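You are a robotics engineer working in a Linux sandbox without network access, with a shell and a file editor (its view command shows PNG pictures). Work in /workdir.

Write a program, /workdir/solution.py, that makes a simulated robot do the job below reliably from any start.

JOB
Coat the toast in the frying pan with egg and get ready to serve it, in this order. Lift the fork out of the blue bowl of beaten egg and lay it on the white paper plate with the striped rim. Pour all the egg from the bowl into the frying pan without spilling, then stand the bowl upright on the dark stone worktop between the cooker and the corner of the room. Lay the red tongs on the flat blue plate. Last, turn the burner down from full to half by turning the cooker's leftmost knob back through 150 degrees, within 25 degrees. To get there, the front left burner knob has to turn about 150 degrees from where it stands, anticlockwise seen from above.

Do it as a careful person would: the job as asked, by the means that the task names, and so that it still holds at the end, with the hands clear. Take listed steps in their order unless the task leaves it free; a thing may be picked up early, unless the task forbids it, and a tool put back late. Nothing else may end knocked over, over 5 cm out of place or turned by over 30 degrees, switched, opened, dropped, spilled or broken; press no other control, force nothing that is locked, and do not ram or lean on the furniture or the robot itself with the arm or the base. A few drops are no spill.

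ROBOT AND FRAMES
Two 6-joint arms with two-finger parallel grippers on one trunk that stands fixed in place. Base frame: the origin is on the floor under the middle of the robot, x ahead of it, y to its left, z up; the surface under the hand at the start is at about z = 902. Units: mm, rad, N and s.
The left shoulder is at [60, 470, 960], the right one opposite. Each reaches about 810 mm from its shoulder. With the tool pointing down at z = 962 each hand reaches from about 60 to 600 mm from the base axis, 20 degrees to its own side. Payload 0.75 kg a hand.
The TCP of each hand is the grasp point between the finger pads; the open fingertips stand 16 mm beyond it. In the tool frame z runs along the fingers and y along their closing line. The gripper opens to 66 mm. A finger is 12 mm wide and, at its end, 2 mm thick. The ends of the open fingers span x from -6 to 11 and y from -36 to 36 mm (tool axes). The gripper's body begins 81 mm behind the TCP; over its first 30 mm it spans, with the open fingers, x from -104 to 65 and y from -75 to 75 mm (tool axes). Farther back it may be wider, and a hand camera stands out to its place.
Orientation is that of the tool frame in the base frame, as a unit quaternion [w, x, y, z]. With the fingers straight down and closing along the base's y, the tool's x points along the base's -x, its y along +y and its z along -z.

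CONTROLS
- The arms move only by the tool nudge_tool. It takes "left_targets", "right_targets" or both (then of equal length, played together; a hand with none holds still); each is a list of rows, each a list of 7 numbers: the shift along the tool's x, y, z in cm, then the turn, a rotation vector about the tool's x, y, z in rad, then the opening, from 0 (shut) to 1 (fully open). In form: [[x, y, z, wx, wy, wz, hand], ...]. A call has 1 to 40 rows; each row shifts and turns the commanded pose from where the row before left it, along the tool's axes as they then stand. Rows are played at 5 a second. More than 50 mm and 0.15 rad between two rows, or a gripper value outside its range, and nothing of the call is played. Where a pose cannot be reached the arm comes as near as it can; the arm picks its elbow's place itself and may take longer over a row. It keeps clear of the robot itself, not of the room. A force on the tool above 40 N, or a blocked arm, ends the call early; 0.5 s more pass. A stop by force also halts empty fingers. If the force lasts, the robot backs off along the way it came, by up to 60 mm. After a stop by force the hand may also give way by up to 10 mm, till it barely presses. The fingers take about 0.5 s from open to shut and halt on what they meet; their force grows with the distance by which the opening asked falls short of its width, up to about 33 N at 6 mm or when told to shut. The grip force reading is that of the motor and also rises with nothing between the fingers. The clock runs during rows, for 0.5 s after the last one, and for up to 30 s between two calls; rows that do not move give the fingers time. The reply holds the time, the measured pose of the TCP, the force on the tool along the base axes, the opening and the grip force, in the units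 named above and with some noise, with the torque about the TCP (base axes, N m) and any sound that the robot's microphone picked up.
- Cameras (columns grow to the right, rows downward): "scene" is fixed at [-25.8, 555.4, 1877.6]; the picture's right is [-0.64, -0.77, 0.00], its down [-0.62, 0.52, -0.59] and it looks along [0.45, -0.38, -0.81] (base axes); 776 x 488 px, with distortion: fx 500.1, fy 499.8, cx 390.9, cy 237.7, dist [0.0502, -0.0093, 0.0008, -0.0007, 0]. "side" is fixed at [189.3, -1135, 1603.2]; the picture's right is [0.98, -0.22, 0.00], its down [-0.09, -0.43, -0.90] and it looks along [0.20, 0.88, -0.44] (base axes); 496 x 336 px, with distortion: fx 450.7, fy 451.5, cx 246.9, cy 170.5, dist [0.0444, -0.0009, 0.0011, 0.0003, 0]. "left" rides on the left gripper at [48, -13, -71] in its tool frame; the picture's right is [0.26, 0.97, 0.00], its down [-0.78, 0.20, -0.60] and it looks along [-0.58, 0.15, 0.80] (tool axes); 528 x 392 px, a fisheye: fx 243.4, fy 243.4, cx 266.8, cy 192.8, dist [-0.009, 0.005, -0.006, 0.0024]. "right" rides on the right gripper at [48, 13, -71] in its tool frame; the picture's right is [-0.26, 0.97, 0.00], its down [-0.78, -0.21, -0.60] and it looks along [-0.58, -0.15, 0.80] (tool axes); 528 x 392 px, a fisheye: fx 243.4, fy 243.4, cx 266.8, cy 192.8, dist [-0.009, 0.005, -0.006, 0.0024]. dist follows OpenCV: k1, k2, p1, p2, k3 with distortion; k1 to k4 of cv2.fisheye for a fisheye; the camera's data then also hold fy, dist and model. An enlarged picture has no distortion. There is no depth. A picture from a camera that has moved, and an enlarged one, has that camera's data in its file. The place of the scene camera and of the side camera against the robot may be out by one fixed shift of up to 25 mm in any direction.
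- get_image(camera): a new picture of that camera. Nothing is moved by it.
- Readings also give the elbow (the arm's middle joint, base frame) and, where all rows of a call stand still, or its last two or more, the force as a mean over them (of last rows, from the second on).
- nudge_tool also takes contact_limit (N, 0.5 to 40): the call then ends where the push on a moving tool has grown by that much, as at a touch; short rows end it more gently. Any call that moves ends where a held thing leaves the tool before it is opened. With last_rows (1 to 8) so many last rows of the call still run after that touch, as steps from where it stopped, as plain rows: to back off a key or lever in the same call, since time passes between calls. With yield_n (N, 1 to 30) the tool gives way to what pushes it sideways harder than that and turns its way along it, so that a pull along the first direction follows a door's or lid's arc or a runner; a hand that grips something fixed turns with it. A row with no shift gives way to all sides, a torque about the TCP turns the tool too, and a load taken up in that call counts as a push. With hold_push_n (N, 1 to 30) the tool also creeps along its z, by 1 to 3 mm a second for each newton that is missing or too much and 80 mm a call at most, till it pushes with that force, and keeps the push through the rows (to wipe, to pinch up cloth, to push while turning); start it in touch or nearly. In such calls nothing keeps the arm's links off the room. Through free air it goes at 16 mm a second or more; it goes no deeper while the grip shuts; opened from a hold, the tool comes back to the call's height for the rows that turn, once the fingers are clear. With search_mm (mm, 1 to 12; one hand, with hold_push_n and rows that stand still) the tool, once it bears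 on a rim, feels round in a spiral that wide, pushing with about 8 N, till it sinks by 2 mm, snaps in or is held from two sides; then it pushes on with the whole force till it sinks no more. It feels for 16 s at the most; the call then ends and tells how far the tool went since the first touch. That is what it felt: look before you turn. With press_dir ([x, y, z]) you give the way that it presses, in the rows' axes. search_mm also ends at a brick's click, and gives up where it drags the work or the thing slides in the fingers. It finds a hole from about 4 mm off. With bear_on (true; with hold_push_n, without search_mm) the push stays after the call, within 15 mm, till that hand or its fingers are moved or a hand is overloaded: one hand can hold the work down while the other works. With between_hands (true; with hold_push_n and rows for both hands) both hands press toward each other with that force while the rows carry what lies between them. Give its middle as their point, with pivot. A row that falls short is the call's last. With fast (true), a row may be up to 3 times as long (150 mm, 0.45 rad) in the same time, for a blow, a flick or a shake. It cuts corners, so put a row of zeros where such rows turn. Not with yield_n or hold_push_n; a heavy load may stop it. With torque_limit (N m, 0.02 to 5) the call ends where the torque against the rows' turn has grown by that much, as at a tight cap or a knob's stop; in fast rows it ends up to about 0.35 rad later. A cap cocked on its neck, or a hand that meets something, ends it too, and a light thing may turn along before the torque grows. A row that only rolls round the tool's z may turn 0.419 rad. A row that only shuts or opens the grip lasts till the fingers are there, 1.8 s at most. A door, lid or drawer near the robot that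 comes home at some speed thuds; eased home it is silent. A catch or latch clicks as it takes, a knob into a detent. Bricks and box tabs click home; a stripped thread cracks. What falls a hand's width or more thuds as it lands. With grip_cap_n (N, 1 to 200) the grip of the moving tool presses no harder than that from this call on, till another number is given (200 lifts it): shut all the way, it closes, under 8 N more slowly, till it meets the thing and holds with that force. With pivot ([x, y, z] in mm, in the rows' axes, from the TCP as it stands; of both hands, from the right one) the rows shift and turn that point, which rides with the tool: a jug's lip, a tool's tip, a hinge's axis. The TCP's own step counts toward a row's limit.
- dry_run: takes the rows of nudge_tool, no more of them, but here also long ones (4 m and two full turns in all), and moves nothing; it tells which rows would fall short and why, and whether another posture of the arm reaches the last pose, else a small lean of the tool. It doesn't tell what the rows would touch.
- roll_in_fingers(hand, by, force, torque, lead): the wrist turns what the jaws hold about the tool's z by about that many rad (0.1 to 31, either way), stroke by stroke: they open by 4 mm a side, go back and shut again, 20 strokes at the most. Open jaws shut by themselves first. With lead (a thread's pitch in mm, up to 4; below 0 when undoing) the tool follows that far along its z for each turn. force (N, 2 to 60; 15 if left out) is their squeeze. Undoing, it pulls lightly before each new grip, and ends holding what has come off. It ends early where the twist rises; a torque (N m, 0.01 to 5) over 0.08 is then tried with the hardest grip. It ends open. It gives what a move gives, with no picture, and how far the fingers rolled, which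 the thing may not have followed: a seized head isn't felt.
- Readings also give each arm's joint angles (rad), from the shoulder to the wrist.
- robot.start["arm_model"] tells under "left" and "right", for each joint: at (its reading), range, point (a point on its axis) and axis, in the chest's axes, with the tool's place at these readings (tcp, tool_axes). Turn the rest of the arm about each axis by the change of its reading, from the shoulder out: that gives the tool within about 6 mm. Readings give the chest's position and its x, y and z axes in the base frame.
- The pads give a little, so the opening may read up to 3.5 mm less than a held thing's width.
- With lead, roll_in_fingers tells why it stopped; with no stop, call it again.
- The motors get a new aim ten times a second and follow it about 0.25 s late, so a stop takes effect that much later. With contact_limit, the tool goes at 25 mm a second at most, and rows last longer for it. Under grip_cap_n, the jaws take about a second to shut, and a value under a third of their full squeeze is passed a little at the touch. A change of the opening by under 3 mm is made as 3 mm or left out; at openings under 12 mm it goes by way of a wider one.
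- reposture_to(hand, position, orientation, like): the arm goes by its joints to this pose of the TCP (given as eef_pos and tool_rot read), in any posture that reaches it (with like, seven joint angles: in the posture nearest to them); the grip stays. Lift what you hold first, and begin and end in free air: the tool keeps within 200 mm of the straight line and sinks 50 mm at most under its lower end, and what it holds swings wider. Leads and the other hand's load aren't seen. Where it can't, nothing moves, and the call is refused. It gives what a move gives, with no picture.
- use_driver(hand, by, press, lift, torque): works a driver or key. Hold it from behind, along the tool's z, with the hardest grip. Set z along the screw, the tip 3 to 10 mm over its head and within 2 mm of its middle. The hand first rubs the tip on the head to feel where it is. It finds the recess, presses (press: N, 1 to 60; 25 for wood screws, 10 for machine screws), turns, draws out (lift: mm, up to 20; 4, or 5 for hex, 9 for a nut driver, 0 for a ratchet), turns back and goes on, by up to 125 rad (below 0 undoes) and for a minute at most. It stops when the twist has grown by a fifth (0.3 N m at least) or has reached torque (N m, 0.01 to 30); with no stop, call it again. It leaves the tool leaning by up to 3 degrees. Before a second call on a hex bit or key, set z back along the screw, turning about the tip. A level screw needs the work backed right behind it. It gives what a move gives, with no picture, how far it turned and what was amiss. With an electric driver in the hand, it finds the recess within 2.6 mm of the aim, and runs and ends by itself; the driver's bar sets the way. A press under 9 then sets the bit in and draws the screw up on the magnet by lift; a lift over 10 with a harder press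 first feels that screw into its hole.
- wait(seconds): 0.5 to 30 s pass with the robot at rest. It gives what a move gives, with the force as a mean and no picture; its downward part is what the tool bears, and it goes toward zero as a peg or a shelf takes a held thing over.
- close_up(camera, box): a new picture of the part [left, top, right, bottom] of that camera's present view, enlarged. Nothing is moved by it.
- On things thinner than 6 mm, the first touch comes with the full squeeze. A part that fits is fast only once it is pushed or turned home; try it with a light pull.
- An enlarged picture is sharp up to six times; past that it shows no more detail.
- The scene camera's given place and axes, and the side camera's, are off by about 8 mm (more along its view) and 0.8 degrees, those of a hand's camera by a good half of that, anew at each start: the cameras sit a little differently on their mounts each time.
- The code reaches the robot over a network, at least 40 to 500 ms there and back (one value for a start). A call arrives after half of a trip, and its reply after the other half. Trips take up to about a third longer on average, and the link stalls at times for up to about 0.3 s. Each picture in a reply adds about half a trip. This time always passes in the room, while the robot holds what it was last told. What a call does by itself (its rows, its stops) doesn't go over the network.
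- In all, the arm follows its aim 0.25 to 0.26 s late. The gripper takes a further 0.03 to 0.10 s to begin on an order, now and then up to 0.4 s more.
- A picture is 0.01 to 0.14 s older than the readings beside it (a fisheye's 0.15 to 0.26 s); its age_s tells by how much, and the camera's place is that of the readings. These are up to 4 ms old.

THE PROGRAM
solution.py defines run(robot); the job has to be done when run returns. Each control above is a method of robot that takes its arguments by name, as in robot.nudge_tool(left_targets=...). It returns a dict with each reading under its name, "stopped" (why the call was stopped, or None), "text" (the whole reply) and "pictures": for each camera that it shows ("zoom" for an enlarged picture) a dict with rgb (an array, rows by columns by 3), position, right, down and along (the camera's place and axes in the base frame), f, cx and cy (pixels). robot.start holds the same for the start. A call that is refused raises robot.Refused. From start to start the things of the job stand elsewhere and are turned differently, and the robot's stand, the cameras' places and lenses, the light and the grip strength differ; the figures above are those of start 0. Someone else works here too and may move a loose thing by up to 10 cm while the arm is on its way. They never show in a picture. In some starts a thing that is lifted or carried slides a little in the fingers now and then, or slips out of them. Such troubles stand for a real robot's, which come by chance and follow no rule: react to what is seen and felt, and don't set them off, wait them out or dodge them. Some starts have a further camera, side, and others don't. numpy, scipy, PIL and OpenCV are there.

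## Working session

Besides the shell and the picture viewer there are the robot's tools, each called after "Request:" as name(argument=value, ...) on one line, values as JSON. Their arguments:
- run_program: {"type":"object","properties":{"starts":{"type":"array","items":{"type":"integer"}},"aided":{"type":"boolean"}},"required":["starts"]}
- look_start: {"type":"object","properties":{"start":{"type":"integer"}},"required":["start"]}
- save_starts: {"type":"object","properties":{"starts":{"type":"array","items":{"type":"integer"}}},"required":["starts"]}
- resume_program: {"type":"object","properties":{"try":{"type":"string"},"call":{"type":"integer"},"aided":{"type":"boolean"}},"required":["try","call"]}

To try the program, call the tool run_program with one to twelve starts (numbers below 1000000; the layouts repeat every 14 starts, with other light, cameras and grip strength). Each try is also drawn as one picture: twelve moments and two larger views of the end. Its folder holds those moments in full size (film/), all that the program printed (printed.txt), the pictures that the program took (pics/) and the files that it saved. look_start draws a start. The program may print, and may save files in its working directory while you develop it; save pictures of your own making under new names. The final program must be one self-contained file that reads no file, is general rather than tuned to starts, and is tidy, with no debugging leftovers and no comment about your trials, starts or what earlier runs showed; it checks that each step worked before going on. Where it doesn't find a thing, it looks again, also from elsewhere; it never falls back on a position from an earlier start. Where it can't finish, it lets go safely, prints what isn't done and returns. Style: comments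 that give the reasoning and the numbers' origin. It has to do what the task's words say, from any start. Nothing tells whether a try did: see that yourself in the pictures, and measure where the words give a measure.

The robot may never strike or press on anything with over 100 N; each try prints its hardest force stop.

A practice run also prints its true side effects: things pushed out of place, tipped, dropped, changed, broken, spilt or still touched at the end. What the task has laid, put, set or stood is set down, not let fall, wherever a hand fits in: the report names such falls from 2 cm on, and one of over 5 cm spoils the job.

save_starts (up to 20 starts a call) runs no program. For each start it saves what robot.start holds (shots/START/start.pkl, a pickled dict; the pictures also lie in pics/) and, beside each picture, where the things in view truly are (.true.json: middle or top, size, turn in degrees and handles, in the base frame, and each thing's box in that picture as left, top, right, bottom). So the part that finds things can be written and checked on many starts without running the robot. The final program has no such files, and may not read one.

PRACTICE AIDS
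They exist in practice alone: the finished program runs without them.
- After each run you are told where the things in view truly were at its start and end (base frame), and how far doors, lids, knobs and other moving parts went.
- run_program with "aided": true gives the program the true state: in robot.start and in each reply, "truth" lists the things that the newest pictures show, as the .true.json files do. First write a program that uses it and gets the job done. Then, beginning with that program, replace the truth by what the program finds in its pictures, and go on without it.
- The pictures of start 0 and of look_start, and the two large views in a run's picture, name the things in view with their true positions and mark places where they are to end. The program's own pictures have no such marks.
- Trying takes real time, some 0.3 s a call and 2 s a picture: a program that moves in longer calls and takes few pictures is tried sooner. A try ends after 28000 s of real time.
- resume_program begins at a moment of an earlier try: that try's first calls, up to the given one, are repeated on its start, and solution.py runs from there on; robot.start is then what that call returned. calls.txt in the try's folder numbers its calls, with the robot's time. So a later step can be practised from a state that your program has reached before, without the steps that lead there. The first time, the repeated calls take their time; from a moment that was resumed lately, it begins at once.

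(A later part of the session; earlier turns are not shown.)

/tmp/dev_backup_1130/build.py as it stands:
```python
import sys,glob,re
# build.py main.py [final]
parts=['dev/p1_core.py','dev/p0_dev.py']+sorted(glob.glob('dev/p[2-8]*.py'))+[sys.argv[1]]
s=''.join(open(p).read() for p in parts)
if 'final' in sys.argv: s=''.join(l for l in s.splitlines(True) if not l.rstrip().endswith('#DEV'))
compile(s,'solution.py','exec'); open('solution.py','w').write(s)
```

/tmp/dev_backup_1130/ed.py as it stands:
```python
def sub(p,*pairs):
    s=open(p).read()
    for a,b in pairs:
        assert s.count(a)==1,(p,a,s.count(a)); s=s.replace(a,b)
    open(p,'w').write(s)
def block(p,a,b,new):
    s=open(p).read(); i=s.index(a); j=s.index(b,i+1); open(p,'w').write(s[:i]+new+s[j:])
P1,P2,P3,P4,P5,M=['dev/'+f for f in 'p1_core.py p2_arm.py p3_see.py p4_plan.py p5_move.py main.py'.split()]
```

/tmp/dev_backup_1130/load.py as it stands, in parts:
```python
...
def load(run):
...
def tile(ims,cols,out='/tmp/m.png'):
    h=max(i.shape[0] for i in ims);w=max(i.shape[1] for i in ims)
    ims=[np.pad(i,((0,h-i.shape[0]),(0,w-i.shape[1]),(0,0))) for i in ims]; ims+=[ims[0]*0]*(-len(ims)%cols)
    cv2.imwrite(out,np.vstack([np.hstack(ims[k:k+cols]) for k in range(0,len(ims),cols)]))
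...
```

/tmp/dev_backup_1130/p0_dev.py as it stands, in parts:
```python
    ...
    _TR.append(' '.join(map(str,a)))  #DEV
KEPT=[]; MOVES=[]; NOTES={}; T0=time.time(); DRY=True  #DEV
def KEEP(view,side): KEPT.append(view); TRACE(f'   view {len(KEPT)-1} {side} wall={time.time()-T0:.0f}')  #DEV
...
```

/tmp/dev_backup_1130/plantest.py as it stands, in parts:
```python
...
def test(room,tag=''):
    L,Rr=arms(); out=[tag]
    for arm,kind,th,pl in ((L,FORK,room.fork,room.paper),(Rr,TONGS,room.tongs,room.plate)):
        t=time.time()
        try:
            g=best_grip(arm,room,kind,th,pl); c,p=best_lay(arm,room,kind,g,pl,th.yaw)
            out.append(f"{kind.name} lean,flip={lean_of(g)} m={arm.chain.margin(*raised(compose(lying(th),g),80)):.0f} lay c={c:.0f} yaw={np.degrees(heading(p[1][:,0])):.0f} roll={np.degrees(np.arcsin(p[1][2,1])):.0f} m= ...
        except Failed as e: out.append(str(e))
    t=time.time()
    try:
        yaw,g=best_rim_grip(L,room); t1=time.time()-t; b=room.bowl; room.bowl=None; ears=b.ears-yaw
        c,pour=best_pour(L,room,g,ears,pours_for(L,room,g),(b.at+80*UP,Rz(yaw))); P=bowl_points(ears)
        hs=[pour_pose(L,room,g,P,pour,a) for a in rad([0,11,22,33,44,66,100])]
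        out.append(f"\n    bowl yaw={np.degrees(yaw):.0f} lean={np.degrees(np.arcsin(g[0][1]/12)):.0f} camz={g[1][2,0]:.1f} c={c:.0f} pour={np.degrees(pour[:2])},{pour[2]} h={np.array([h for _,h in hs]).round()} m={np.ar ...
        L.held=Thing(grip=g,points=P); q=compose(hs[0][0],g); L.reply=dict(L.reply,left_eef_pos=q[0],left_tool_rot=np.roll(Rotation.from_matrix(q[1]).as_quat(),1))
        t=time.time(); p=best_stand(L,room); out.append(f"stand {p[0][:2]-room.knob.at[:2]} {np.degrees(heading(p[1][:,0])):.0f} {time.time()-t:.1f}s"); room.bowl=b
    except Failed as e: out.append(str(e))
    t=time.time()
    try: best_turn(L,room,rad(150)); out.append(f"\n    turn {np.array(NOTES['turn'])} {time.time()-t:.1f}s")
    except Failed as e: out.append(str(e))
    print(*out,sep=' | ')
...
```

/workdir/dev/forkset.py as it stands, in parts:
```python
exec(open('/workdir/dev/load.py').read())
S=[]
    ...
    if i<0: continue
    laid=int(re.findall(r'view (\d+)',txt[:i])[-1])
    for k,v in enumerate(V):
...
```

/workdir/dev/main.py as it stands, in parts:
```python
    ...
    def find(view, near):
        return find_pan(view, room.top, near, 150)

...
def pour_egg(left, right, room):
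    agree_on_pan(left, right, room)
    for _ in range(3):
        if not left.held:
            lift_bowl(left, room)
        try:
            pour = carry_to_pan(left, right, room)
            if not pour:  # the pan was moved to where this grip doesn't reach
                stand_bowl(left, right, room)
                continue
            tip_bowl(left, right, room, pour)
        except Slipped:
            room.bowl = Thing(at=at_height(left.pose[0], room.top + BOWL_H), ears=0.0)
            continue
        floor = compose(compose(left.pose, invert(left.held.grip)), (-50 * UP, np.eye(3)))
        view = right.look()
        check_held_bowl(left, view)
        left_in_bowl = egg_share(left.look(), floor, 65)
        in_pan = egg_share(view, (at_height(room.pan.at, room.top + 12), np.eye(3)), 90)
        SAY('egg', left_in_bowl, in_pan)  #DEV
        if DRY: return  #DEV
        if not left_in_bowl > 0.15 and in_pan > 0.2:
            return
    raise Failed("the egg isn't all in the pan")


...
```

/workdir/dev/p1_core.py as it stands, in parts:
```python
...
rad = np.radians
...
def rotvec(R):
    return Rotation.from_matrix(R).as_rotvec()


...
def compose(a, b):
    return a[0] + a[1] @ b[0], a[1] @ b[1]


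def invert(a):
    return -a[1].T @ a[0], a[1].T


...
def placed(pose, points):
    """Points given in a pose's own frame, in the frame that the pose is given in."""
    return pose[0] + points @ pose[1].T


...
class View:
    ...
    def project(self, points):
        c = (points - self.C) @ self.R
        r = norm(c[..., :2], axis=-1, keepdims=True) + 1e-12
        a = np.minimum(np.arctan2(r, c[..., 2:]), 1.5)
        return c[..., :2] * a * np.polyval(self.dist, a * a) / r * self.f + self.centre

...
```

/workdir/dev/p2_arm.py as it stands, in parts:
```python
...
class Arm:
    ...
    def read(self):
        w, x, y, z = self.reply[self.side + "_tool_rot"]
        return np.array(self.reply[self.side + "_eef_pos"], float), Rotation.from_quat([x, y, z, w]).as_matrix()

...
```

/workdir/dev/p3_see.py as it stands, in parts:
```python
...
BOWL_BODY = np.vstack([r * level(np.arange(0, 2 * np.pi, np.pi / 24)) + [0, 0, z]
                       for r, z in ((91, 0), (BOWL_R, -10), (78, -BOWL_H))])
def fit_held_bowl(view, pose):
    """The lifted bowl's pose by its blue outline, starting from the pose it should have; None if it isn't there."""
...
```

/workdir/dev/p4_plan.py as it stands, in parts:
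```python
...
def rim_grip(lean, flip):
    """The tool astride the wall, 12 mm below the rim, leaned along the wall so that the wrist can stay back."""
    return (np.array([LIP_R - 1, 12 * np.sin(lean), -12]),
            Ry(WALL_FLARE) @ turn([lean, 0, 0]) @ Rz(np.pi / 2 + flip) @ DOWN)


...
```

```bash
cd /workdir; sed -i 's/best_lay(arm,room,kind,g,pl,th.yaw)/best_lay(arm,room,kind,g,pl,lying(th))/' dev/plantest.py; python3 dev/plantest.py | cut -c1-260 | tr -s ' ' | head -45
```

```text
0 | fork lean,flip=(0.0, 1) m=58 lay c=1 yaw=-180 roll=0 m=86 0.0s | tongs lean,flip=(-36.0, 0) m=137 lay c=12 yaw=-135 roll=0 m=48 1.1s | 
 bowl yaw=100 lean=-30 camz=0.5 c=24 pour=[-135. 120.],45 h=[134. 131. 126. 119. 111. 91. 122.] m=[81. 63. 46. 55. 66. 87. 98.] 1.5s | stand [215. 205.] 105 0.0s | 
 turn [ 28.2 20. 300. 3.1 69.3 17.9] 0.6s
1 | fork lean,flip=(0.0, 0) m=43 lay c=1 yaw=0 roll=0 m=50 0.0s | tongs lean,flip=(-24.0, 1) m=170 lay c=5 yaw=-135 roll=0 m=60 0.4s | 
 bowl yaw=90 lean=-40 camz=0.6 c=10 pour=[-135. 135.],0 h=[134. 131. 126. 119. 111. 91. 82.] m=[85. 61. 38. 41. 46. 58. 67.] 1.5s | stand [215. 230.] 105 0.0s | 
 turn [31.6 20. 60. 3.1 57.2 16.8] 0.6s
2 | fork lean,flip=(0.0, 0) m=43 lay c=1 yaw=0 roll=0 m=144 0.1s | tongs lean,flip=(12.0, 1) m=110 lay c=5 yaw=-45 roll=0 m=47 0.1s | 
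 bowl yaw=90 lean=-40 camz=0.6 c=10 pour=[-135. 135.],0 h=[134. 131. 126. 119. 111. 91. 82.] m=[85. 61. 38. 41. 46. 58. 67.] 1.5s | stand [240. 205.] 90 0.0s | 
 turn [31.6 20. 60. 3.1 57.2 16.8] 0.6s
3 | fork lean,flip=(12.0, 1) m=40 lay c=4 yaw=30 roll=0 m=68 0.1s | tongs lean,flip=(12.0, 1) m=74 lay c=8 yaw=-15 roll=0 m=50 0.3s | 
 bowl yaw=120 lean=-40 camz=0.6 c=28 pour=[-135. 135.],45 h=[134. 131. 126. 119. 111. 91. 101.] m=[87. 64. 43. 48. 55. 70. 80.] 1.3s | stand [215. 230.] 105 0.0s | 
 turn [31.6 20. 60. 3.1 49.1 16.8] 0.6s
4 | fork lean,flip=(12.0, 1) m=40 lay c=4 yaw=30 roll=0 m=67 0.1s | tongs lean,flip=(24.0, 1) m=59 lay c=10 yaw=-30 roll=0 m=57 0.6s | 
 bowl yaw=120 lean=-40 camz=0.6 c=28 pour=[-135. 135.],45 h=[134. 131. 126. 119. 111. 91. 101.] m=[87. 64. 43. 48. 55. 70. 80.] 1.2s | stand [215. 230.] 105 0.0s | 
 turn [31.6 20. 60. 3.1 49.1 16.8] 0.6s
5 | fork lean,flip=(12.0, 1) m=40 lay c=4 yaw=30 roll=0 m=78 0.1s | tongs lean,flip=(24.0, 0) m=59 lay c=14 yaw=45 roll=0 m=64 1.1s | 
 bowl yaw=120 lean=-40 camz=0.6 c=28 pour=[-135. 135.],45 h=[134. 131. 126. 119. 111. 91. 101.] m=[87. 64. 43. 48. 55. 70. 80.] 1.3s | stand [215. 230.] 105 0.0s | 
 turn [31.6 20. 60. 3.1 49.1 16.8] 0.6s
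6 | fork lean,flip=(0.0, 0) m=43 lay c=1 yaw=0 roll=0 m=51 0.0s | tongs lean,flip=(-24.0, 1) m=170 lay c=5 yaw=-135 roll=0 m=60 0.4s | 
 bowl yaw=90 lean=-40 camz=0.6 c=10 pour=[-135. 135.],0 h=[134. 131. 126. 119. 111. 91. 82.] m=[85. 61. 38. 41. 46. 58. 67.] 1.5s | stand [215. 230.] 105 0.0s | 
 turn [31.6 20. 60. 3.1 57.2 16.8] 0.7s
7 | fork lean,flip=(12.0, 1) m=40 lay c=4 yaw=30 roll=0 m=86 0.1s | tongs lean,flip=(-36.0, 0) m=150 lay c=11 yaw=-120 roll=0 m=40 1.1s | 
 bowl yaw=120 lean=-40 camz=0.6 c=28 pour=[-135. 135.],45 h=[134. 131. 126. 119. 111. 91. 101.] m=[87. 64. 43. 48. 55. 70. 80.] 1.3s | stand [215. 230.] 105 0.0s | 
 turn [31.6 20. 60. 3.1 49.1 16.8] 0.6s
8 | fork lean,flip=(12.0, 0) m=56 lay c=9 yaw=15 roll=0 m=37 0.0s | tongs lean,flip=(-36.0, 0) m=137 lay c=12 yaw=-135 roll=0 m=41 1.0s | 
 bowl yaw=100 lean=-30 camz=0.5 c=21 pour=[-135. 120.],30 h=[134. 131. 126. 119. 111. 94. 128.] m=[78. 59. 41. 49. 59. 77. 87.] 1.5s | stand [215. 230.] 105 0.0s | 
 turn [31.6 20. 60. 3.1 94.5 16.8] 0.6s
9 | fork lean,flip=(12.0, 1) m=40 lay c=4 yaw=30 roll=0 m=50 0.1s | tongs lean,flip=(24.0, 1) m=59 lay c=14 yaw=-30 roll=0 m=56 0.7s | 
 bowl yaw=120 lean=-40 camz=0.6 c=28 pour=[-135. 135.],45 h=[134. 131. 126. 119. 111. 91. 101.] m=[87. 64. 43. 48. 55. 70. 80.] 1.3s | stand [190. 205.] 90 0.0s | 
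 turn [31.6 20. 60. 3.1 49.1 16.8] 0.6s
10 | fork lean,flip=(0.0, 0) m=43 lay c=1 yaw=0 roll=0 m=124 0.0s | tongs lean,flip=(0.0, 1) m=129 lay c=5 yaw=-45 roll=0 m=42 0.1s | 
 bowl yaw=90 lean=-40 camz=0.6 c=10 pour=[-135. 135.],0 h=[134. 131. 126. 119. 111. 91. 82.] m=[85. 61. 38. 41. 46. 58. 67.] 1.5s | stand [215. 230.] 105 0.0s | 
 turn [31.6 20. 60. 3.1 57.2 16.8] 0.6s
11 | fork lean,flip=(12.0, 0) m=97 lay c=1 yaw=0 roll=0 m=50 0.1s | tongs lean,flip=(-24.0, 1) m=153 lay c=5 yaw=-135 roll=0 m=44 0.5s | 
 bowl yaw=100 lean=-30 camz=0.5 c=13 pour=[-135. 135.],0 h=[134. 131. 126. 119. 111. 91. 85.] m=[79. 57. 37. 43. 51. 68. 84.] 1.7s | stand [215. 230.] 105 0.0s | 
 turn [ 31.6 20. 60. 3.1 103.3 16.8] 0.7s
12 | fork lean,flip=(24.0, 1) m=34 lay c=4 yaw=30 roll=0 m=58 0.1s | tongs lean,flip=(12.0, 0) m=48 lay c=13 yaw=30 roll=0 m=40 0.6s | 
 bowl yaw=100 lean=-30 camz=0.5 c=21 pour=[-135. 120.],30 h=[134. 131. 126. 119. 111. 94. 128.] m=[78. 59. 41. 49. 59. 77. 87.] 1.5s | stand [215. 230.] 105 0.0s | 
 turn [31.6 20. 60. 3.1 94.5 16.8] 0.6s
13 | fork lean,flip=(24.0, 1) m=55 lay c=4 yaw=30 roll=0 m=57 0.1s | tongs lean,flip=(36.0, 0) m=46 lay c=16 yaw=60 roll=0 m=61 1.3s | 
 bowl yaw=120 lean=-40 camz=0.6 c=28 pour=[-135. 135.],45 h=[134. 131. 126. 119. 111. 91. 101.] m=[87. 64. 43. 48. 55. 70. 80.] 1.2s | stand [215. 230.] 105 0.0s | 
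 turn [31.6 20. 60. 3.1 49.1 16.8] 0.6s
```

```bash
cd /workdir; sed -i 's/DRY=True/DRY=False/' dev/p0_dev.py; python3 - <<'E'
exec(open('/workdir/dev/ed.py').read())
sub(M,('''        if DRY: return  #DEV
''','''        return  #DEV
'''))
E
python3 dev/build.py dev/main.py
```

```text
(no output)
```

Request:
run_program(starts=[0,3,8,10,11,13], aided=true)

```text
start 0: the program ran to its end; ended at 199 s after 102 calls; force stops 0; side effects: none; picture: runs/014_start0/film.png
truly, at the start (base frame, mm): salad fork middle [514.0, 307.0, 930.0], turned -175.0 degrees; paper plate middle [516.0, 536.0, 923.0], turned -8.0 degrees; plastic bowl middle [513.0, 308.0, 943.0], turned 175.0 degrees; frying pan middle [525.0, 45.0, 955.0], turned -179.0 degrees; corner worktop top [700.0, 460.0, 914.0], turned -90.0 degrees; tongs middle [465.0, -235.0, 929.0], turned -90.0 degrees; side plate middle [622.0, -250.0, 924.0], turned 94.0 degrees; front left burner knob middle [350.0, 102.0, 901.0], turned to 300.0 degrees (shut 0.0, open 300.0); front right burner knob middle [350.0, -482.0, 901.0], turned to 0.0 degrees (shut 0.0, open 300.0); rear right burner knob middle [350.0, -393.0, 901.0], turned to 0.0 degrees (shut 0.0, open 300.0); oven dial middle [339.0, -285.0, 899.0], turned to 0.0 degrees (shut 0.0, open 280.0); butter pat middle [487.0, 521.0, 921.0]; rear left burner knob middle [350.0, 13.0, 901.0], turned to 0.0 degrees (shut 0.0, open 300.0)
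truly, at the end (base frame, mm): salad fork middle [531.0, 524.0, 935.0], turned 134.0 degrees; paper plate middle [516.0, 536.0, 923.0], turned -8.0 degrees; plastic bowl middle [534.0, 307.0, 943.0], turned -172.0 degrees; frying pan middle [525.0, 45.0, 955.0], turned -178.0 degrees; corner worktop top [700.0, 460.0, 914.0], turned -90.0 degrees; tongs middle [465.0, -235.0, 929.0], turned -90.0 degrees; side plate middle [622.0, -250.0, 924.0], turned 94.0 degrees; front left burner knob middle [350.0, 102.0, 901.0], turned to 300.0 degrees (shut 0.0, open 300.0); rear right burner knob middle [350.0, -393.0, 901.0], turned to 0.0 degrees (shut 0.0, open 300.0); oven dial middle [339.0, -285.0, 899.0], turned to 0.0 degrees (shut 0.0, open 280.0); front right burner knob middle [350.0, -482.0, 901.0], turned to 0.0 degrees (shut 0.0, open 300.0); butter pat middle [487.0, 521.0, 921.0]; coffee maker switch middle [366.0, 738.0, 1126.0], slid to 0.0 (shut 0.0, open 16.0); coffee maker lid middle [364.0, 794.0, 1143.0], turned to -0.0 degrees (shut 0.0, open 95.0); rear left burner knob middle [350.0, 13.0, 901.0], turned to 0.0 degrees (shut 0.0, open 300.0)
truly, parts that move: front left burner knob turns from 0 (shut) to 300 (open) degrees: 300 at the start, 300 to 300 on the way, 300 at the end; front right burner knob turns from 0 (shut) to 300 (open) degrees: 0 at the start, 0 to 0 on the way, 0 at the end; rear right burner knob turns from 0 (shut) to 300 (open) degrees: 0 at the start, 0 to 0 on the way, 0 at the end; oven dial turns from 0 (shut) to 280 (open) degrees: 0 at the start, 0 to 0 on the way, 0 at the end; rear left burner knob turns from 0 (shut) to 300 (open) degrees: 0 at the start, 0 to 0 on the way, 0 at the end; pan cabinet drawer slides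 from 0 (shut) to 392 (open) mm: 0 at the start, 0 to 0 on the way, 0 at the end; coffee maker switch slides from 0 (shut) to 16 (open) mm: 0 at the start, 0 to 0 on the way, 0 at the end; coffee maker lid turns from 0 (shut) to 95 (open) degrees: -0 at the start, -0 to -0 on the way, -0 at the end
Stopped while standing the bowl on the worktop: no free place for the bowl is within reach.
Not done: standing the bowl on the worktop; laying the tongs on the blue plate; turning the burner down

start 3: the program ran to its end; ended at 263 s after 139 calls; force stops 0; side effects: none; picture: runs/014_start3/film.png
truly, at the start (base frame, mm): salad fork middle [564.0, 267.0, 930.0], turned -6.0 degrees; paper plate middle [536.0, 539.0, 923.0], turned 93.0 degrees; plastic bowl middle [565.0, 266.0, 943.0], turned -16.0 degrees; frying pan middle [516.0, 25.0, 955.0], turned 155.0 degrees; corner worktop top [700.0, 410.0, 914.0], turned -90.0 degrees; tongs middle [465.0, -285.0, 929.0], turned -90.0 degrees; side plate middle [608.0, -330.0, 924.0], turned -93.0 degrees; front left burner knob middle [350.0, 52.0, 901.0], turned to 300.0 degrees (shut 0.0, open 300.0); rear right burner knob middle [350.0, -443.0, 901.0], turned to 0.0 degrees (shut 0.0, open 300.0); front right burner knob middle [350.0, -532.0, 901.0], turned to 0.0 degrees (shut 0.0, open 300.0); oven dial middle [339.0, -335.0, 899.0], turned to 0.0 degrees (shut 0.0, open 280.0); rear left burner knob middle [350.0, -37.0, 901.0], turned to 0.0 degrees (shut 0.0, open 300.0)
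truly, at the end (base frame, mm): salad fork middle [523.0, 536.0, 936.0], turned 15.0 degrees; paper plate middle [536.0, 539.0, 923.0], turned 93.0 degrees; plastic bowl middle [582.0, 285.0, 943.0], turned -25.0 degrees; frying pan middle [516.0, 25.0, 955.0], turned 156.0 degrees; corner worktop top [700.0, 410.0, 914.0], turned -90.0 degrees; tongs middle [612.0, -315.0, 946.0], turned -1.0 degrees; side plate middle [608.0, -330.0, 924.0], turned -93.0 degrees; front left burner knob middle [350.0, 52.0, 901.0], turned to 148.7 degrees (shut 0.0, open 300.0); oven dial middle [339.0, -335.0, 899.0], turned to 0.0 degrees (shut 0.0, open 280.0); rear right burner knob middle [350.0, -443.0, 901.0], turned to 0.0 degrees (shut 0.0, open 300.0); front right burner knob middle [350.0, -532.0, 901.0], turned to 0.0 degrees (shut 0.0, open 300.0); butter pat middle [556.0, 513.0, 921.0]; coffee maker lid middle [364.0, 744.0, 1143.0], turned to -0.0 degrees (shut 0.0, open 95.0); steel carafe middle [376.0, 734.0, 980.0], turned -32.0 degrees; rear left burner knob middle [350.0, -37.0, 901.0], turned to 0.0 degrees (shut 0.0, open 300.0); coffee maker middle [356.0, 785.0, 1026.0], turned 10.0 degrees
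truly, parts that move: front left burner knob turns from 0 (shut) to 300 (open) degrees: 300 at the start, 148.7 to 300 on the way, 148.7 at the end; rear right burner knob turns from 0 (shut) to 300 (open) degrees: 0 at the start, 0 to 0 on the way, 0 at the end; front right burner knob turns from 0 (shut) to 300 (open) degrees: 0 at the start, 0 to 0 on the way, 0 at the end; oven dial turns from 0 (shut) to 280 (open) degrees: 0 at the start, 0 to 0 on the way, 0 at the end; rear left burner knob turns from 0 (shut) to 300 (open) degrees: 0 at the start, 0 to 0 on the way, 0 at the end; coffee maker switch slides from 0 (shut) to 16 (open) mm: 0 at the start, 0 to 0 on the way, 0 at the end; coffee maker lid turns from 0 (shut) to 95 (open) degrees: -0 at the start, -0 to -0 on the way, -0 at the end; pan cabinet drawer slides from 0 (shut) to 392 (open) mm: 0 at the start, 0 to 0 on the way, 0 at the end

start 8: the program ran to its end; ended at 271 s after 136 calls; force stops 0; side effects: none; picture: runs/014_start8/film.png
truly, at the start (base frame, mm): salad fork middle [564.0, 317.0, 930.0], turned -6.0 degrees; paper plate middle [612.0, 586.0, 923.0], turned -14.0 degrees; plastic bowl middle [565.0, 316.0, 943.0], turned -16.0 degrees; frying pan middle [516.0, 75.0, 955.0], turned 155.0 degrees; corner worktop top [700.0, 460.0, 914.0], turned -90.0 degrees; tongs middle [465.0, -235.0, 929.0], turned -90.0 degrees; side plate middle [620.0, -220.0, 924.0], turned -90.0 degrees; front left burner knob middle [350.0, 102.0, 901.0], turned to 300.0 degrees (shut 0.0, open 300.0); front right burner knob middle [350.0, -482.0, 901.0], turned to 0.0 degrees (shut 0.0, open 300.0); rear right burner knob middle [350.0, -393.0, 901.0], turned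 to 0.0 degrees (shut 0.0, open 300.0); oven dial middle [339.0, -285.0, 899.0], turned to 0.0 degrees (shut 0.0, open 280.0); rear left burner knob middle [350.0, 13.0, 901.0], turned to 0.0 degrees (shut 0.0, open 300.0)
truly, at the end (base frame, mm): salad fork middle [599.0, 596.0, 936.0], turned -17.0 degrees; paper plate middle [612.0, 586.0, 923.0], turned -14.0 degrees; plastic bowl middle [587.0, 335.0, 943.0], turned -10.0 degrees; frying pan middle [516.0, 75.0, 955.0], turned 155.0 degrees; corner worktop top [700.0, 460.0, 914.0], turned -90.0 degrees; tongs middle [626.0, -233.0, 946.0], turned -136.0 degrees; side plate middle [620.0, -220.0, 924.0], turned -90.0 degrees; front left burner knob middle [350.0, 102.0, 901.0], turned to 150.8 degrees (shut 0.0, open 300.0); rear right burner knob middle [350.0, -393.0, 901.0], turned to 0.0 degrees (shut 0.0, open 300.0); oven dial middle [339.0, -285.0, 899.0], turned to 0.0 degrees (shut 0.0, open 280.0); front right burner knob middle [350.0, -482.0, 901.0], turned to 0.0 degrees (shut 0.0, open 300.0); coffee maker switch middle [366.0, 738.0, 1126.0], slid to 0.0 (shut 0.0, open 16.0); butter pat middle [582.0, 575.0, 921.0]; coffee maker lid middle [364.0, 794.0, 1143.0], turned to -0.0 degrees (shut 0.0, open 95.0); rear left burner knob middle [350.0, 13.0, 901.0], turned to 0.0 degrees (shut 0.0, open 300.0)
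truly, parts that move: front left burner knob turns from 0 (shut) to 300 (open) degrees: 300 at the start, 150.8 to 300 on the way, 150.8 at the end; front right burner knob turns from 0 (shut) to 300 (open) degrees: 0 at the start, 0 to 0 on the way, 0 at the end; rear right burner knob turns from 0 (shut) to 300 (open) degrees: 0 at the start, 0 to 0 on the way, 0 at the end; oven dial turns from 0 (shut) to 280 (open) degrees: 0 at the start, 0 to 0 on the way, 0 at the end; rear left burner knob turns from 0 (shut) to 300 (open) degrees: 0 at the start, 0 to 0 on the way, 0 at the end; pan cabinet drawer slides from 0 (shut) to 392 (open) mm: 0 at the start, 0 to 0 on the way, 0 at the end; coffee maker switch slides from 0 (shut) to 16 (open) mm: 0 at the start, 0 to 0 on the way, 0 at the end; coffee maker lid turns from 0 (shut) to 95 (open) degrees: -0 at the start, -0 to -0 on the way, -0 at the end

start 10: the program ran to its end; ended at 348 s after 151 calls; force stops 0; side effects: none; picture: runs/014_start10/film.png
truly, at the start (base frame, mm): salad fork middle [514.0, 267.0, 930.0], turned -6.0 degrees; paper plate middle [480.0, 516.0, 923.0], turned 158.0 degrees; plastic bowl middle [515.0, 266.0, 943.0], turned -16.0 degrees; frying pan middle [466.0, 25.0, 955.0], turned 155.0 degrees; corner worktop top [650.0, 410.0, 914.0], turned -90.0 degrees; tongs middle [415.0, -285.0, 929.0], turned -90.0 degrees; side plate middle [554.0, -302.0, 924.0], turned 93.0 degrees; front left burner knob middle [300.0, 52.0, 901.0], turned to 300.0 degrees (shut 0.0, open 300.0); rear right burner knob middle [300.0, -443.0, 901.0], turned to 0.0 degrees (shut 0.0, open 300.0); front right burner knob middle [300.0, -532.0, 901.0], turned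 to 0.0 degrees (shut 0.0, open 300.0); oven dial middle [289.0, -335.0, 899.0], turned to 0.0 degrees (shut 0.0, open 280.0); rear left burner knob middle [300.0, -37.0, 901.0], turned to 0.0 degrees (shut 0.0, open 300.0); buttered toast middle [539.0, -8.0, 926.0]
truly, at the end (base frame, mm): salad fork middle [477.0, 533.0, 936.0], turned -75.0 degrees; paper plate middle [480.0, 516.0, 923.0], turned 158.0 degrees; plastic bowl middle [530.0, 286.0, 943.0], turned -8.0 degrees; frying pan middle [466.0, 25.0, 955.0], turned 156.0 degrees; corner worktop top [650.0, 410.0, 914.0], turned -90.0 degrees; tongs middle [570.0, -294.0, 946.0], turned -44.0 degrees; side plate middle [554.0, -302.0, 924.0], turned 93.0 degrees; front left burner knob middle [300.0, 52.0, 901.0], turned to 148.7 degrees (shut 0.0, open 300.0); oven dial middle [289.0, -335.0, 899.0], turned to 0.0 degrees (shut 0.0, open 280.0); rear right burner knob middle [300.0, -443.0, 901.0], turned to 0.0 degrees (shut 0.0, open 300.0); front right burner knob middle [300.0, -532.0, 901.0], turned to 0.0 degrees (shut 0.0, open 300.0); butter pat middle [512.0, 523.0, 921.0]; coffee maker lid middle [314.0, 744.0, 1143.0], turned to -0.0 degrees (shut 0.0, open 95.0); steel carafe middle [326.0, 734.0, 980.0], turned -32.0 degrees; rear left burner knob middle [300.0, -37.0, 901.0], turned to 0.0 degrees (shut 0.0, open 300.0); coffee maker middle [306.0, 785.0, 1026.0], turned 10.0 degrees
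truly, parts that move: front left burner knob turns from 0 (shut) to 300 (open) degrees: 300 at the start, 143.8 to 300 on the way, 148.7 at the end; rear right burner knob turns from 0 (shut) to 300 (open) degrees: 0 at the start, 0 to 0 on the way, 0 at the end; front right burner knob turns from 0 (shut) to 300 (open) degrees: 0 at the start, 0 to 0 on the way, 0 at the end; oven dial turns from 0 (shut) to 280 (open) degrees: 0 at the start, 0 to 0 on the way, 0 at the end; rear left burner knob turns from 0 (shut) to 300 (open) degrees: 0 at the start, 0 to 0 on the way, 0 at the end; pan cabinet drawer slides from 0 (shut) to 392 (open) mm: 0 at the start, 0 to 0 on the way, 0 at the end; coffee maker lid turns from 0 (shut) to 95 (open) degrees: -0 at the start, -0 to -0 on the way, -0 at the end; coffee maker switch slides from 0 (shut) to 16 (open) mm: 0 at the start, 0 to 0 on the way, 0 at the end

start 11: the program ran to its end; ended at 274 s after 140 calls; force stops 0; side effects: none; picture: runs/014_start11/film.png
truly, at the start (base frame, mm): salad fork middle [514.0, 317.0, 930.0], turned -6.0 degrees; paper plate middle [586.0, 622.0, 923.0], turned 5.0 degrees; plastic bowl middle [515.0, 316.0, 943.0], turned -16.0 degrees; frying pan middle [466.0, 75.0, 955.0], turned 155.0 degrees; corner worktop top [650.0, 460.0, 914.0], turned -90.0 degrees; tongs middle [415.0, -235.0, 929.0], turned -90.0 degrees; side plate middle [583.0, -255.0, 924.0], turned 176.0 degrees; front left burner knob middle [300.0, 102.0, 901.0], turned to 300.0 degrees (shut 0.0, open 300.0); front right burner knob middle [300.0, -482.0, 901.0], turned to 0.0 degrees (shut 0.0, open 300.0); rear right burner knob middle [300.0, -393.0, 901.0], turned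 to 0.0 degrees (shut 0.0, open 300.0); oven dial middle [289.0, -285.0, 899.0], turned to 0.0 degrees (shut 0.0, open 280.0); rear left burner knob middle [300.0, 13.0, 901.0], turned to 0.0 degrees (shut 0.0, open 300.0); dinner plate middle [565.0, -720.0, 926.0], turned -90.0 degrees; buttered toast middle [539.0, 42.0, 926.0]
truly, at the end (base frame, mm): salad fork middle [571.0, 627.0, 936.0], turned -14.0 degrees; paper plate middle [586.0, 622.0, 923.0], turned 5.0 degrees; plastic bowl middle [527.0, 336.0, 943.0], turned -4.0 degrees; frying pan middle [466.0, 75.0, 955.0], turned 155.0 degrees; corner worktop top [650.0, 460.0, 914.0], turned -90.0 degrees; tongs middle [595.0, -265.0, 946.0], turned -120.0 degrees; side plate middle [583.0, -255.0, 924.0], turned 175.0 degrees; front left burner knob middle [300.0, 102.0, 901.0], turned to 145.6 degrees (shut 0.0, open 300.0); rear right burner knob middle [300.0, -393.0, 901.0], turned to 0.0 degrees (shut 0.0, open 300.0); oven dial middle [289.0, -285.0, 899.0], turned to 0.0 degrees (shut 0.0, open 280.0); front right burner knob middle [300.0, -482.0, 901.0], turned to 0.0 degrees (shut 0.0, open 300.0); coffee maker switch middle [316.0, 738.0, 1126.0], slid to 0.0 (shut 0.0, open 16.0); butter pat middle [561.0, 601.0, 921.0]; coffee maker lid middle [314.0, 794.0, 1143.0], turned to -0.0 degrees (shut 0.0, open 95.0); rear left burner knob middle [300.0, 13.0, 901.0], turned to 0.0 degrees (shut 0.0, open 300.0); steel carafe middle [326.0, 784.0, 980.0], turned -32.0 degrees
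truly, parts that move: front left burner knob turns from 0 (shut) to 300 (open) degrees: 300 at the start, 145.6 to 300 on the way, 145.6 at the end; front right burner knob turns from 0 (shut) to 300 (open) degrees: 0 at the start, 0 to 0 on the way, 0 at the end; rear right burner knob turns from 0 (shut) to 300 (open) degrees: 0 at the start, 0 to 0 on the way, 0 at the end; oven dial turns from 0 (shut) to 280 (open) degrees: 0 at the start, 0 to 0 on the way, 0 at the end; rear left burner knob turns from 0 (shut) to 300 (open) degrees: 0 at the start, 0 to 0 on the way, 0 at the end; pan cabinet drawer slides from 0 (shut) to 392 (open) mm: 0 at the start, 0 to 0 on the way, 0 at the end; coffee maker switch slides from 0 (shut) to 16 (open) mm: 0 at the start, 0 to 0 on the way, 0 at the end; coffee maker lid turns from 0 (shut) to 95 (open) degrees: -0 at the start, -0 to -0 on the way, -0 at the end

start 13: the program ran to its end; ended at 323 s after 138 calls; force stops 0; side effects: none; picture: runs/014_start13/film.png
truly, at the start (base frame, mm): salad fork middle [564.0, 267.0, 930.0], turned -6.0 degrees; paper plate middle [614.0, 600.0, 923.0], turned -176.0 degrees; plastic bowl middle [565.0, 266.0, 943.0], turned -16.0 degrees; frying pan middle [516.0, 25.0, 955.0], turned 155.0 degrees; corner worktop top [700.0, 410.0, 914.0], turned -90.0 degrees; tongs middle [465.0, -285.0, 929.0], turned -90.0 degrees; side plate middle [642.0, -341.0, 924.0], turned 88.0 degrees; front left burner knob middle [350.0, 52.0, 901.0], turned to 300.0 degrees (shut 0.0, open 300.0); rear right burner knob middle [350.0, -443.0, 901.0], turned to 0.0 degrees (shut 0.0, open 300.0); front right burner knob middle [350.0, -532.0, 901.0], turned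 to 0.0 degrees (shut 0.0, open 300.0); oven dial middle [339.0, -335.0, 899.0], turned to 0.0 degrees (shut 0.0, open 280.0); rear left burner knob middle [350.0, -37.0, 901.0], turned to 0.0 degrees (shut 0.0, open 300.0)
truly, at the end (base frame, mm): salad fork middle [602.0, 589.0, 937.0], turned 45.0 degrees; paper plate middle [614.0, 600.0, 923.0], turned -176.0 degrees; plastic bowl middle [584.0, 283.0, 943.0], turned -25.0 degrees; frying pan middle [516.0, 25.0, 955.0], turned 155.0 degrees; corner worktop top [700.0, 410.0, 914.0], turned -90.0 degrees; tongs middle [657.0, -334.0, 946.0], turned -45.0 degrees; side plate middle [642.0, -341.0, 924.0], turned 88.0 degrees; front left burner knob middle [350.0, 52.0, 901.0], turned to 146.4 degrees (shut 0.0, open 300.0); oven dial middle [339.0, -335.0, 899.0], turned to 0.0 degrees (shut 0.0, open 280.0); rear right burner knob middle [350.0, -443.0, 901.0], turned to 0.0 degrees (shut 0.0, open 300.0); front right burner knob middle [350.0, -532.0, 901.0], turned to 0.0 degrees (shut 0.0, open 300.0); coffee maker lid middle [364.0, 744.0, 1143.0], turned to -0.0 degrees (shut 0.0, open 95.0); steel carafe middle [376.0, 734.0, 980.0], turned -32.0 degrees; rear left burner knob middle [350.0, -37.0, 901.0], turned to 0.0 degrees (shut 0.0, open 300.0); coffee maker middle [356.0, 785.0, 1026.0], turned 10.0 degrees
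truly, parts that move: front left burner knob turns from 0 (shut) to 300 (open) degrees: 300 at the start, 146.4 to 300 on the way, 146.4 at the end; rear right burner knob turns from 0 (shut) to 300 (open) degrees: 0 at the start, 0 to 0 on the way, 0 at the end; front right burner knob turns from 0 (shut) to 300 (open) degrees: 0 at the start, 0 to 0 on the way, 0 at the end; oven dial turns from 0 (shut) to 280 (open) degrees: 0 at the start, 0 to 0 on the way, 0 at the end; rear left burner knob turns from 0 (shut) to 300 (open) degrees: 0 at the start, 0 to 0 on the way, 0 at the end; coffee maker lid turns from 0 (shut) to 95 (open) degrees: -0 at the start, -0 to -0 on the way, -0 at the end; right browning dial turns from 0 (shut) to 250 (open) degrees: 100 at the start, 100 to 100 on the way, 100 at the end; coffee maker switch slides from 0 (shut) to 16 (open) mm: 0 at the start, 0 to 0 on the way, 0 at the end
```

```bash
cd /workdir; awk '/STEP pouring/,0' runs/014_start0/trace.txt | cut -c1-170| sed 's/ wall=[0-9]*//' | tail -32; for s in 3 8 10 11 13; do echo == $s; grep -E "held bowl|> egg|> pour|> rim" runs/014_start$s/trace.txt; done
```

```text
   view 33 left
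  > bowl now [515.4 311.6 972.6]
   t=143.5 l n=5  p=[507. 394. 963.] off=[ 0.9 -0.4  2.5] rot=[0.1 0.  0.3] m=49 F=[0. 1. 7.] w=35.8 g=0.1 
   t=144.9 l n=3  p=[507. 392. 962.] off=[ 0.5 -2.   1.3] rot=[ 0.2  0.2 -0.1] m=48 F=[-0. -1.  6.] w=3.2 g=33.2 
   t=146.3 l n=4  p=[504. 393. 974.] off=[-1.7 -1.5 -6.5] rot=[ 0.4  1.1 -0.5] m=47 F=[  2.  -1. -14.] w=3.2 g=32.9 
  > pour 24.356 (([-135.,  120.]), 45)
   t=151.6 l n=22  p=[ 589.  268. 1066.] off=[-1.4  1.6  0.5] rot=[ 0.5 -0.1 -0.2] m=70 F=[17. -7.  3.] w=3.5 g=33.0 
   view 34 right
  > held bowl [-4.5 -6.5  5.6] -0.492 [-2.4  4.2  0. ]
  > pan (([614.4,  47.1, 966.9]), score=0.001)
   t=155.5 l n=15  p=[ 631.  226. 1077.] off=[-0.1 -2.8 -5.1] rot=[0.1 0.6 0. ] m=48 F=[-20.  14. -11.] w=3.5 g=32.8 
   t=159.3 l n=16  p=[ 617.  207. 1110.] off=[ 3.7 -4.6 -3.2] rot=[-0.1  0.4 -0.3] m=66 F=[ 19. -15.  -0.] w=3.5 g=33.1 
   t=163.1 l n=16  p=[ 585.  182. 1131.] off=[ 1.1 -0.1  1.1] rot=[-0.5 -0.1 -0.6] m=92 F=[ 2. -0.  5.] w=2.9 g=33.2 
   t=166.1 l n=12  p=[ 556.  155. 1142.] off=[-1.3 -0.8  1.1] rot=[-0.  -0.4 -0.4] m=103 F=[1. 1. 5.] w=2.6 g=33.0 
   t=169.1 l n=11  p=[ 529.  126. 1142.] off=[-0.1 -1.7 -0.3] rot=[ 0.1 -0.3 -0.4] m=111 F=[2. 2. 4.] w=2.6 g=33.6 
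   t=171.9 l n=11  p=[ 528.  128. 1148.] off=[-1.7  0.3  5.9] rot=[-0.4 -0.6 -0.2] m=111 F=[ 8. -9. -7.] w=2.6 g=32.8 
   view 35 right
   view 36 left
   t=176.7 l n=18  p=[ 599.  260. 1063.] off=[-3.   2.1 -0.7] rot=[0.1 0.2 0.7] m=68 F=[ 21. -12.   4.] w=2.6 g=33.0 
   view 37 right
  > held bowl [  5.4 -17.1   9.1] -1.737 [-2.1  7.4 -0. ]
   view 38 left
  > egg 0.0 0.467
  > STEP standing the bowl on the worktop
   t=180.7 l n=15  p=[ 507.  395. 1042.] off=[1.1 0.4 2.1] rot=[-0.1 -0.1 -0.2] m=48 F=[ 4. -2.  4.] w=2.6 g=33.1 
   t=182.5 l n=6  p=[505. 395. 979.] off=[-1.6  1.1  3.3] rot=[-0.2 -0.4  0.1] m=46 F=[1. 0. 6.] w=2.6 g=33.2 
   t=183.5 l n=2  p=[505. 395. 973.] off=[-1.5  0.2 -2.3] rot=[-0.   0.3 -0.1] m=46 F=[-12.   2.  -2.] w=2.6 g=33.2 
   t=185.1 l n=5  p=[508. 394. 960.] off=[ 2.3 -0.5  4.5] rot=[-0.6 -0.8  0.5] m=46 F=[ 4.  2. 12.] w=2.6 g=33.1 
   t=186.5 l n=2  p=[507. 392. 955.] off=[ 0.7 -2.6 -0. ] rot=[-0.4 -0.3  0.1] m=46 F=[ 1. -1.  5.] w=35.8 g=0.0 
   t=188.5 l n=7  p=[ 504.  394. 1044.] off=[-1.9 -0.6  3.4] rot=[-0.5 -0.8  0.1] m=50 F=[ 2.  0. -9.] w=35.8 g=0.0 
   t=195.2 l n=29  p=[ 301.  379. 1152.] off=[0.7 2.6 6. ] rot=[-0.1 -1.4  0.4] m=74 F=[ 8. -3.  2.] w=65.6 g=0.0 
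   t=199.0 r n=16  p=[ 300. -376. 1145.] off=[ 0.2  0.3 -0.9] rot=[-0.6 -0.   0.3] m=68 F=[8. 5. 5.] w=65.9 g=0.0 
== 3
  > rim grip 46.882 119.999 [ 87.   -7.7 -12. ]
  > pour 28.147 (([-135.,  135.]), 45)
  > held bowl [ 0.2 -3.3  9.5] 2.789 [-0.5  4.5 -0. ]
  > held bowl [-0.8 -8.  11.3] 3.396 [-2.5  5.5  0. ]
  > egg nan 0.500
== 8
  > rim grip 31.339 110.0 [ 87.  -6. -12.]
  > pour 20.773 (([-135.,  120.]), 30)
  > held bowl [  3.  -13.1   2.8] -1.568 [-0.4  2.9 -0. ]
  > held bowl [-2.  -8.9 14.8] 0.330 [ 1.   9.6 -0. ]
  > egg nan 0.499
== 10
  > rim grip 28.527 90.0 [ 87.  -6. -12.]
  > pour 18.081 (([-135.,  135.]), 30)
  > held bowl [-0.9 -3.5  9.9] -0.340 [1.  6.7 0. ]
  > pour 24.098 (([-135.,  135.]), 45)
  > held bowl [-3.4 -4.6  0.8] 3.800 [ 1.9 -2.1 -0. ]
  > held bowl [ 4.2 -9.2  2. ] -0.480 [0.3 1.6 0. ]
  > egg 0.0 0.542
== 11
  > rim grip 22.195 100.0 [ 87.  -6. -12.]
  > pour 11.666 (([-135.,  135.]), 0)
  > held bowl [ 2.  -6.9  1.2] -6.119 [-2.4  5.  -0. ]
  > pour 17.650 (([-150.,  120.]), 30)
  > held bowl [ 0.4 -6.8 -0.9] -1.234 [0.2 0.2 0. ]
  > held bowl [-0.9 -5.5 -0.5] -2.406 [-1.3  1.4  0. ]
  > egg 0.0 0.513
== 13
  > rim grip 45.099 119.999 [ 87.   -7.7 -12. ]
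  > pour 25.615 (([-135.,  120.]), 45)
  > held bowl [-4.4 -4.1  9.6] 1.910 [ 0.5  5.1 -0. ]
  > held bowl [-1.3 -5.3 10.9] 2.174 [0.2 5.8 0. ]
  > egg nan 0.547
```

```bash
cd /workdir; cat > /tmp/a.py <<'E'
exec(open('/workdir/dev/load.py').read())
ims=[]
for s in (0,3,10,13):
    V,d=load(f'014_start{s}')
    txt=open(f'runs/014_start{s}/trace.txt').read(); k=int(re.findall(r'view (\d+)',txt[:txt.find('> egg ')])[-1])
    for i in (k-3,k-2,k-1,k+1):
        if i<len(V):
            im=cv2.resize(V[i].rgb[...,::-1],None,fx=0.62,fy=0.62,interpolation=cv2.INTER_AREA); cv2.putText(im,f'{s} {i}',(3,14),0,0.5,(0,255,255),1); ims.append(im)
        else: ims.append(ims[0]*0)
tile(ims,4)
E
python3 /tmp/a.py
```

```text
(no output)
```

View /tmp/m.png

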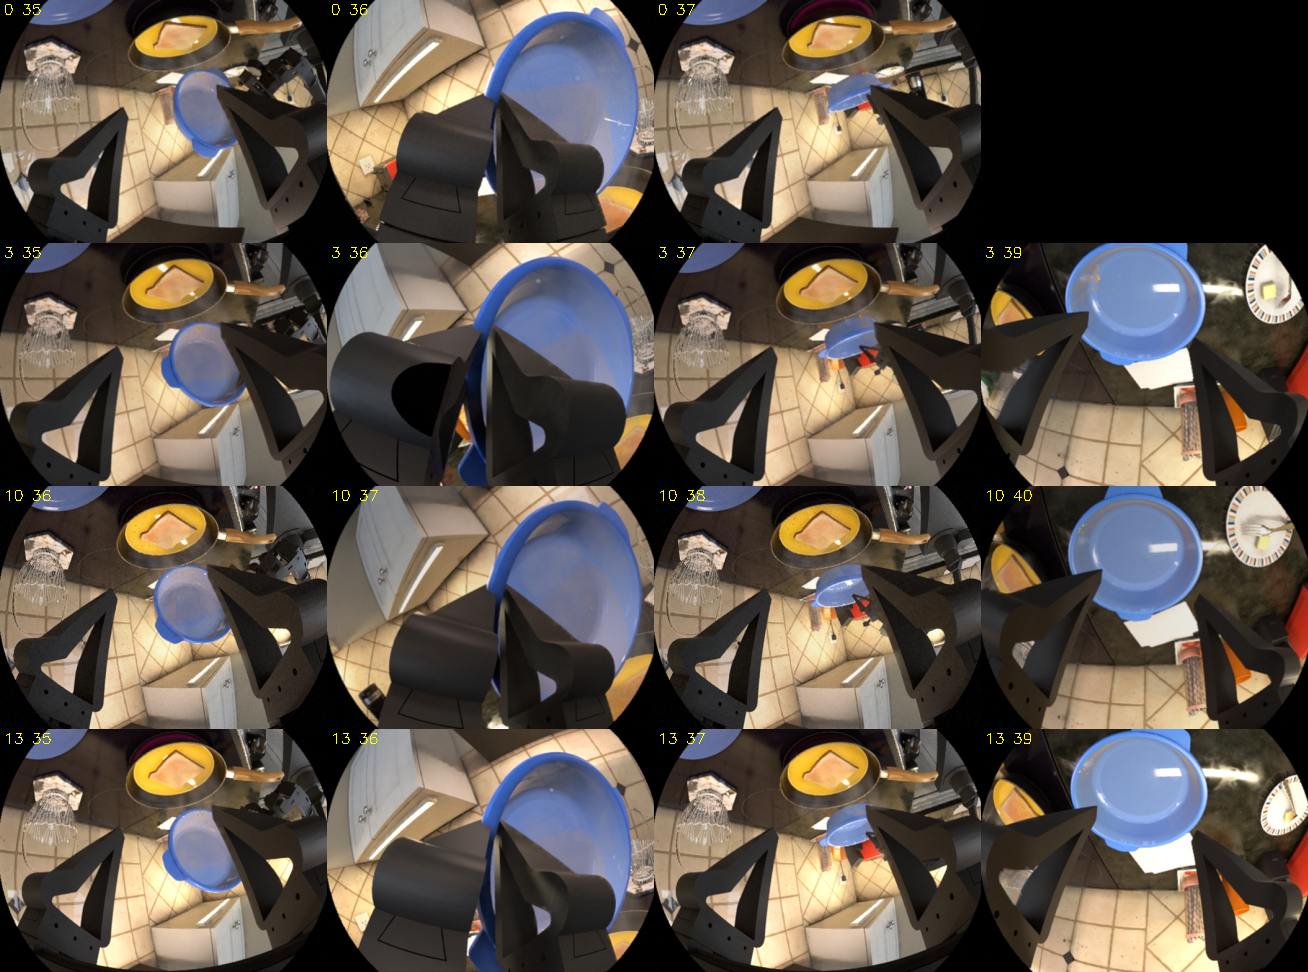

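```bash
cd /workdir; cat > /tmp/a.py <<'E'
exec(open('/workdir/dev/load.py').read())
ims=[]
for s,lean in ((0,-30),(3,-40),(8,-30),(10,-30),(11,-30),(13,-40)):
    V,d=load(f'014_start{s}')
    txt=open(f'runs/014_start{s}/trace.txt').read(); k=int(re.findall(r'view (\d+)',txt[:txt.find('> egg ')])[-1])
    for i in (k-2,k):
        v=V[i]; best=None
        for flip in (0,np.pi):
            g=rim_grip(rad(lean),flip); b=compose(v.tool,invert(g))
            if i==k and b[1][2,2]>0.9: F=flip
        if i==k:
          for j in (k-2,k):
            v=V[j]; g=rim_grip(rad(lean),F); b=compose(v.tool,invert(g))
            seen=fit_held_bowl(v,b)
            if seen:
                p,R=compose(invert(b),seen); print(s,j,p,np.degrees(rotvec(R)),(np.abs(fit_held_bowl.debug[0])<2.5).sum(),fit_held_bowl.debug[1])
            else: print(s,j,None,(np.abs(fit_held_bowl.debug[0])<2.5).sum(),fit_held_bowl.debug[1])
            im=v.rgb[...,::-1].copy()
            for P,c in ((b,(0,0,255)),(seen,(0,255,0))):
                if P:
                    for u in v.project(placed(P,BOWL_BODY)): cv2.circle(im,tuple(int(x) for x in u),2,c,-1)
            if j==k: ims.append(cv2.resize(im,None,fx=0.8,fy=0.8,interpolation=cv2.INTER_AREA))
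tile(ims,3)
print(V[k].truth)
E
python3 /tmp/a.py | cut -c1-1500
```

```text
Traceback (most recent call last):
  File "/tmp/a.py", line 17, in <module>
    else: print(s,j,None,(np.abs(fit_held_bowl.debug[0])<2.5).sum(),fit_held_bowl.debug[1])
                                 ^^^^^^^^^^^^^^^^^^^
AttributeError: 'function' object has no attribute 'debug'
```

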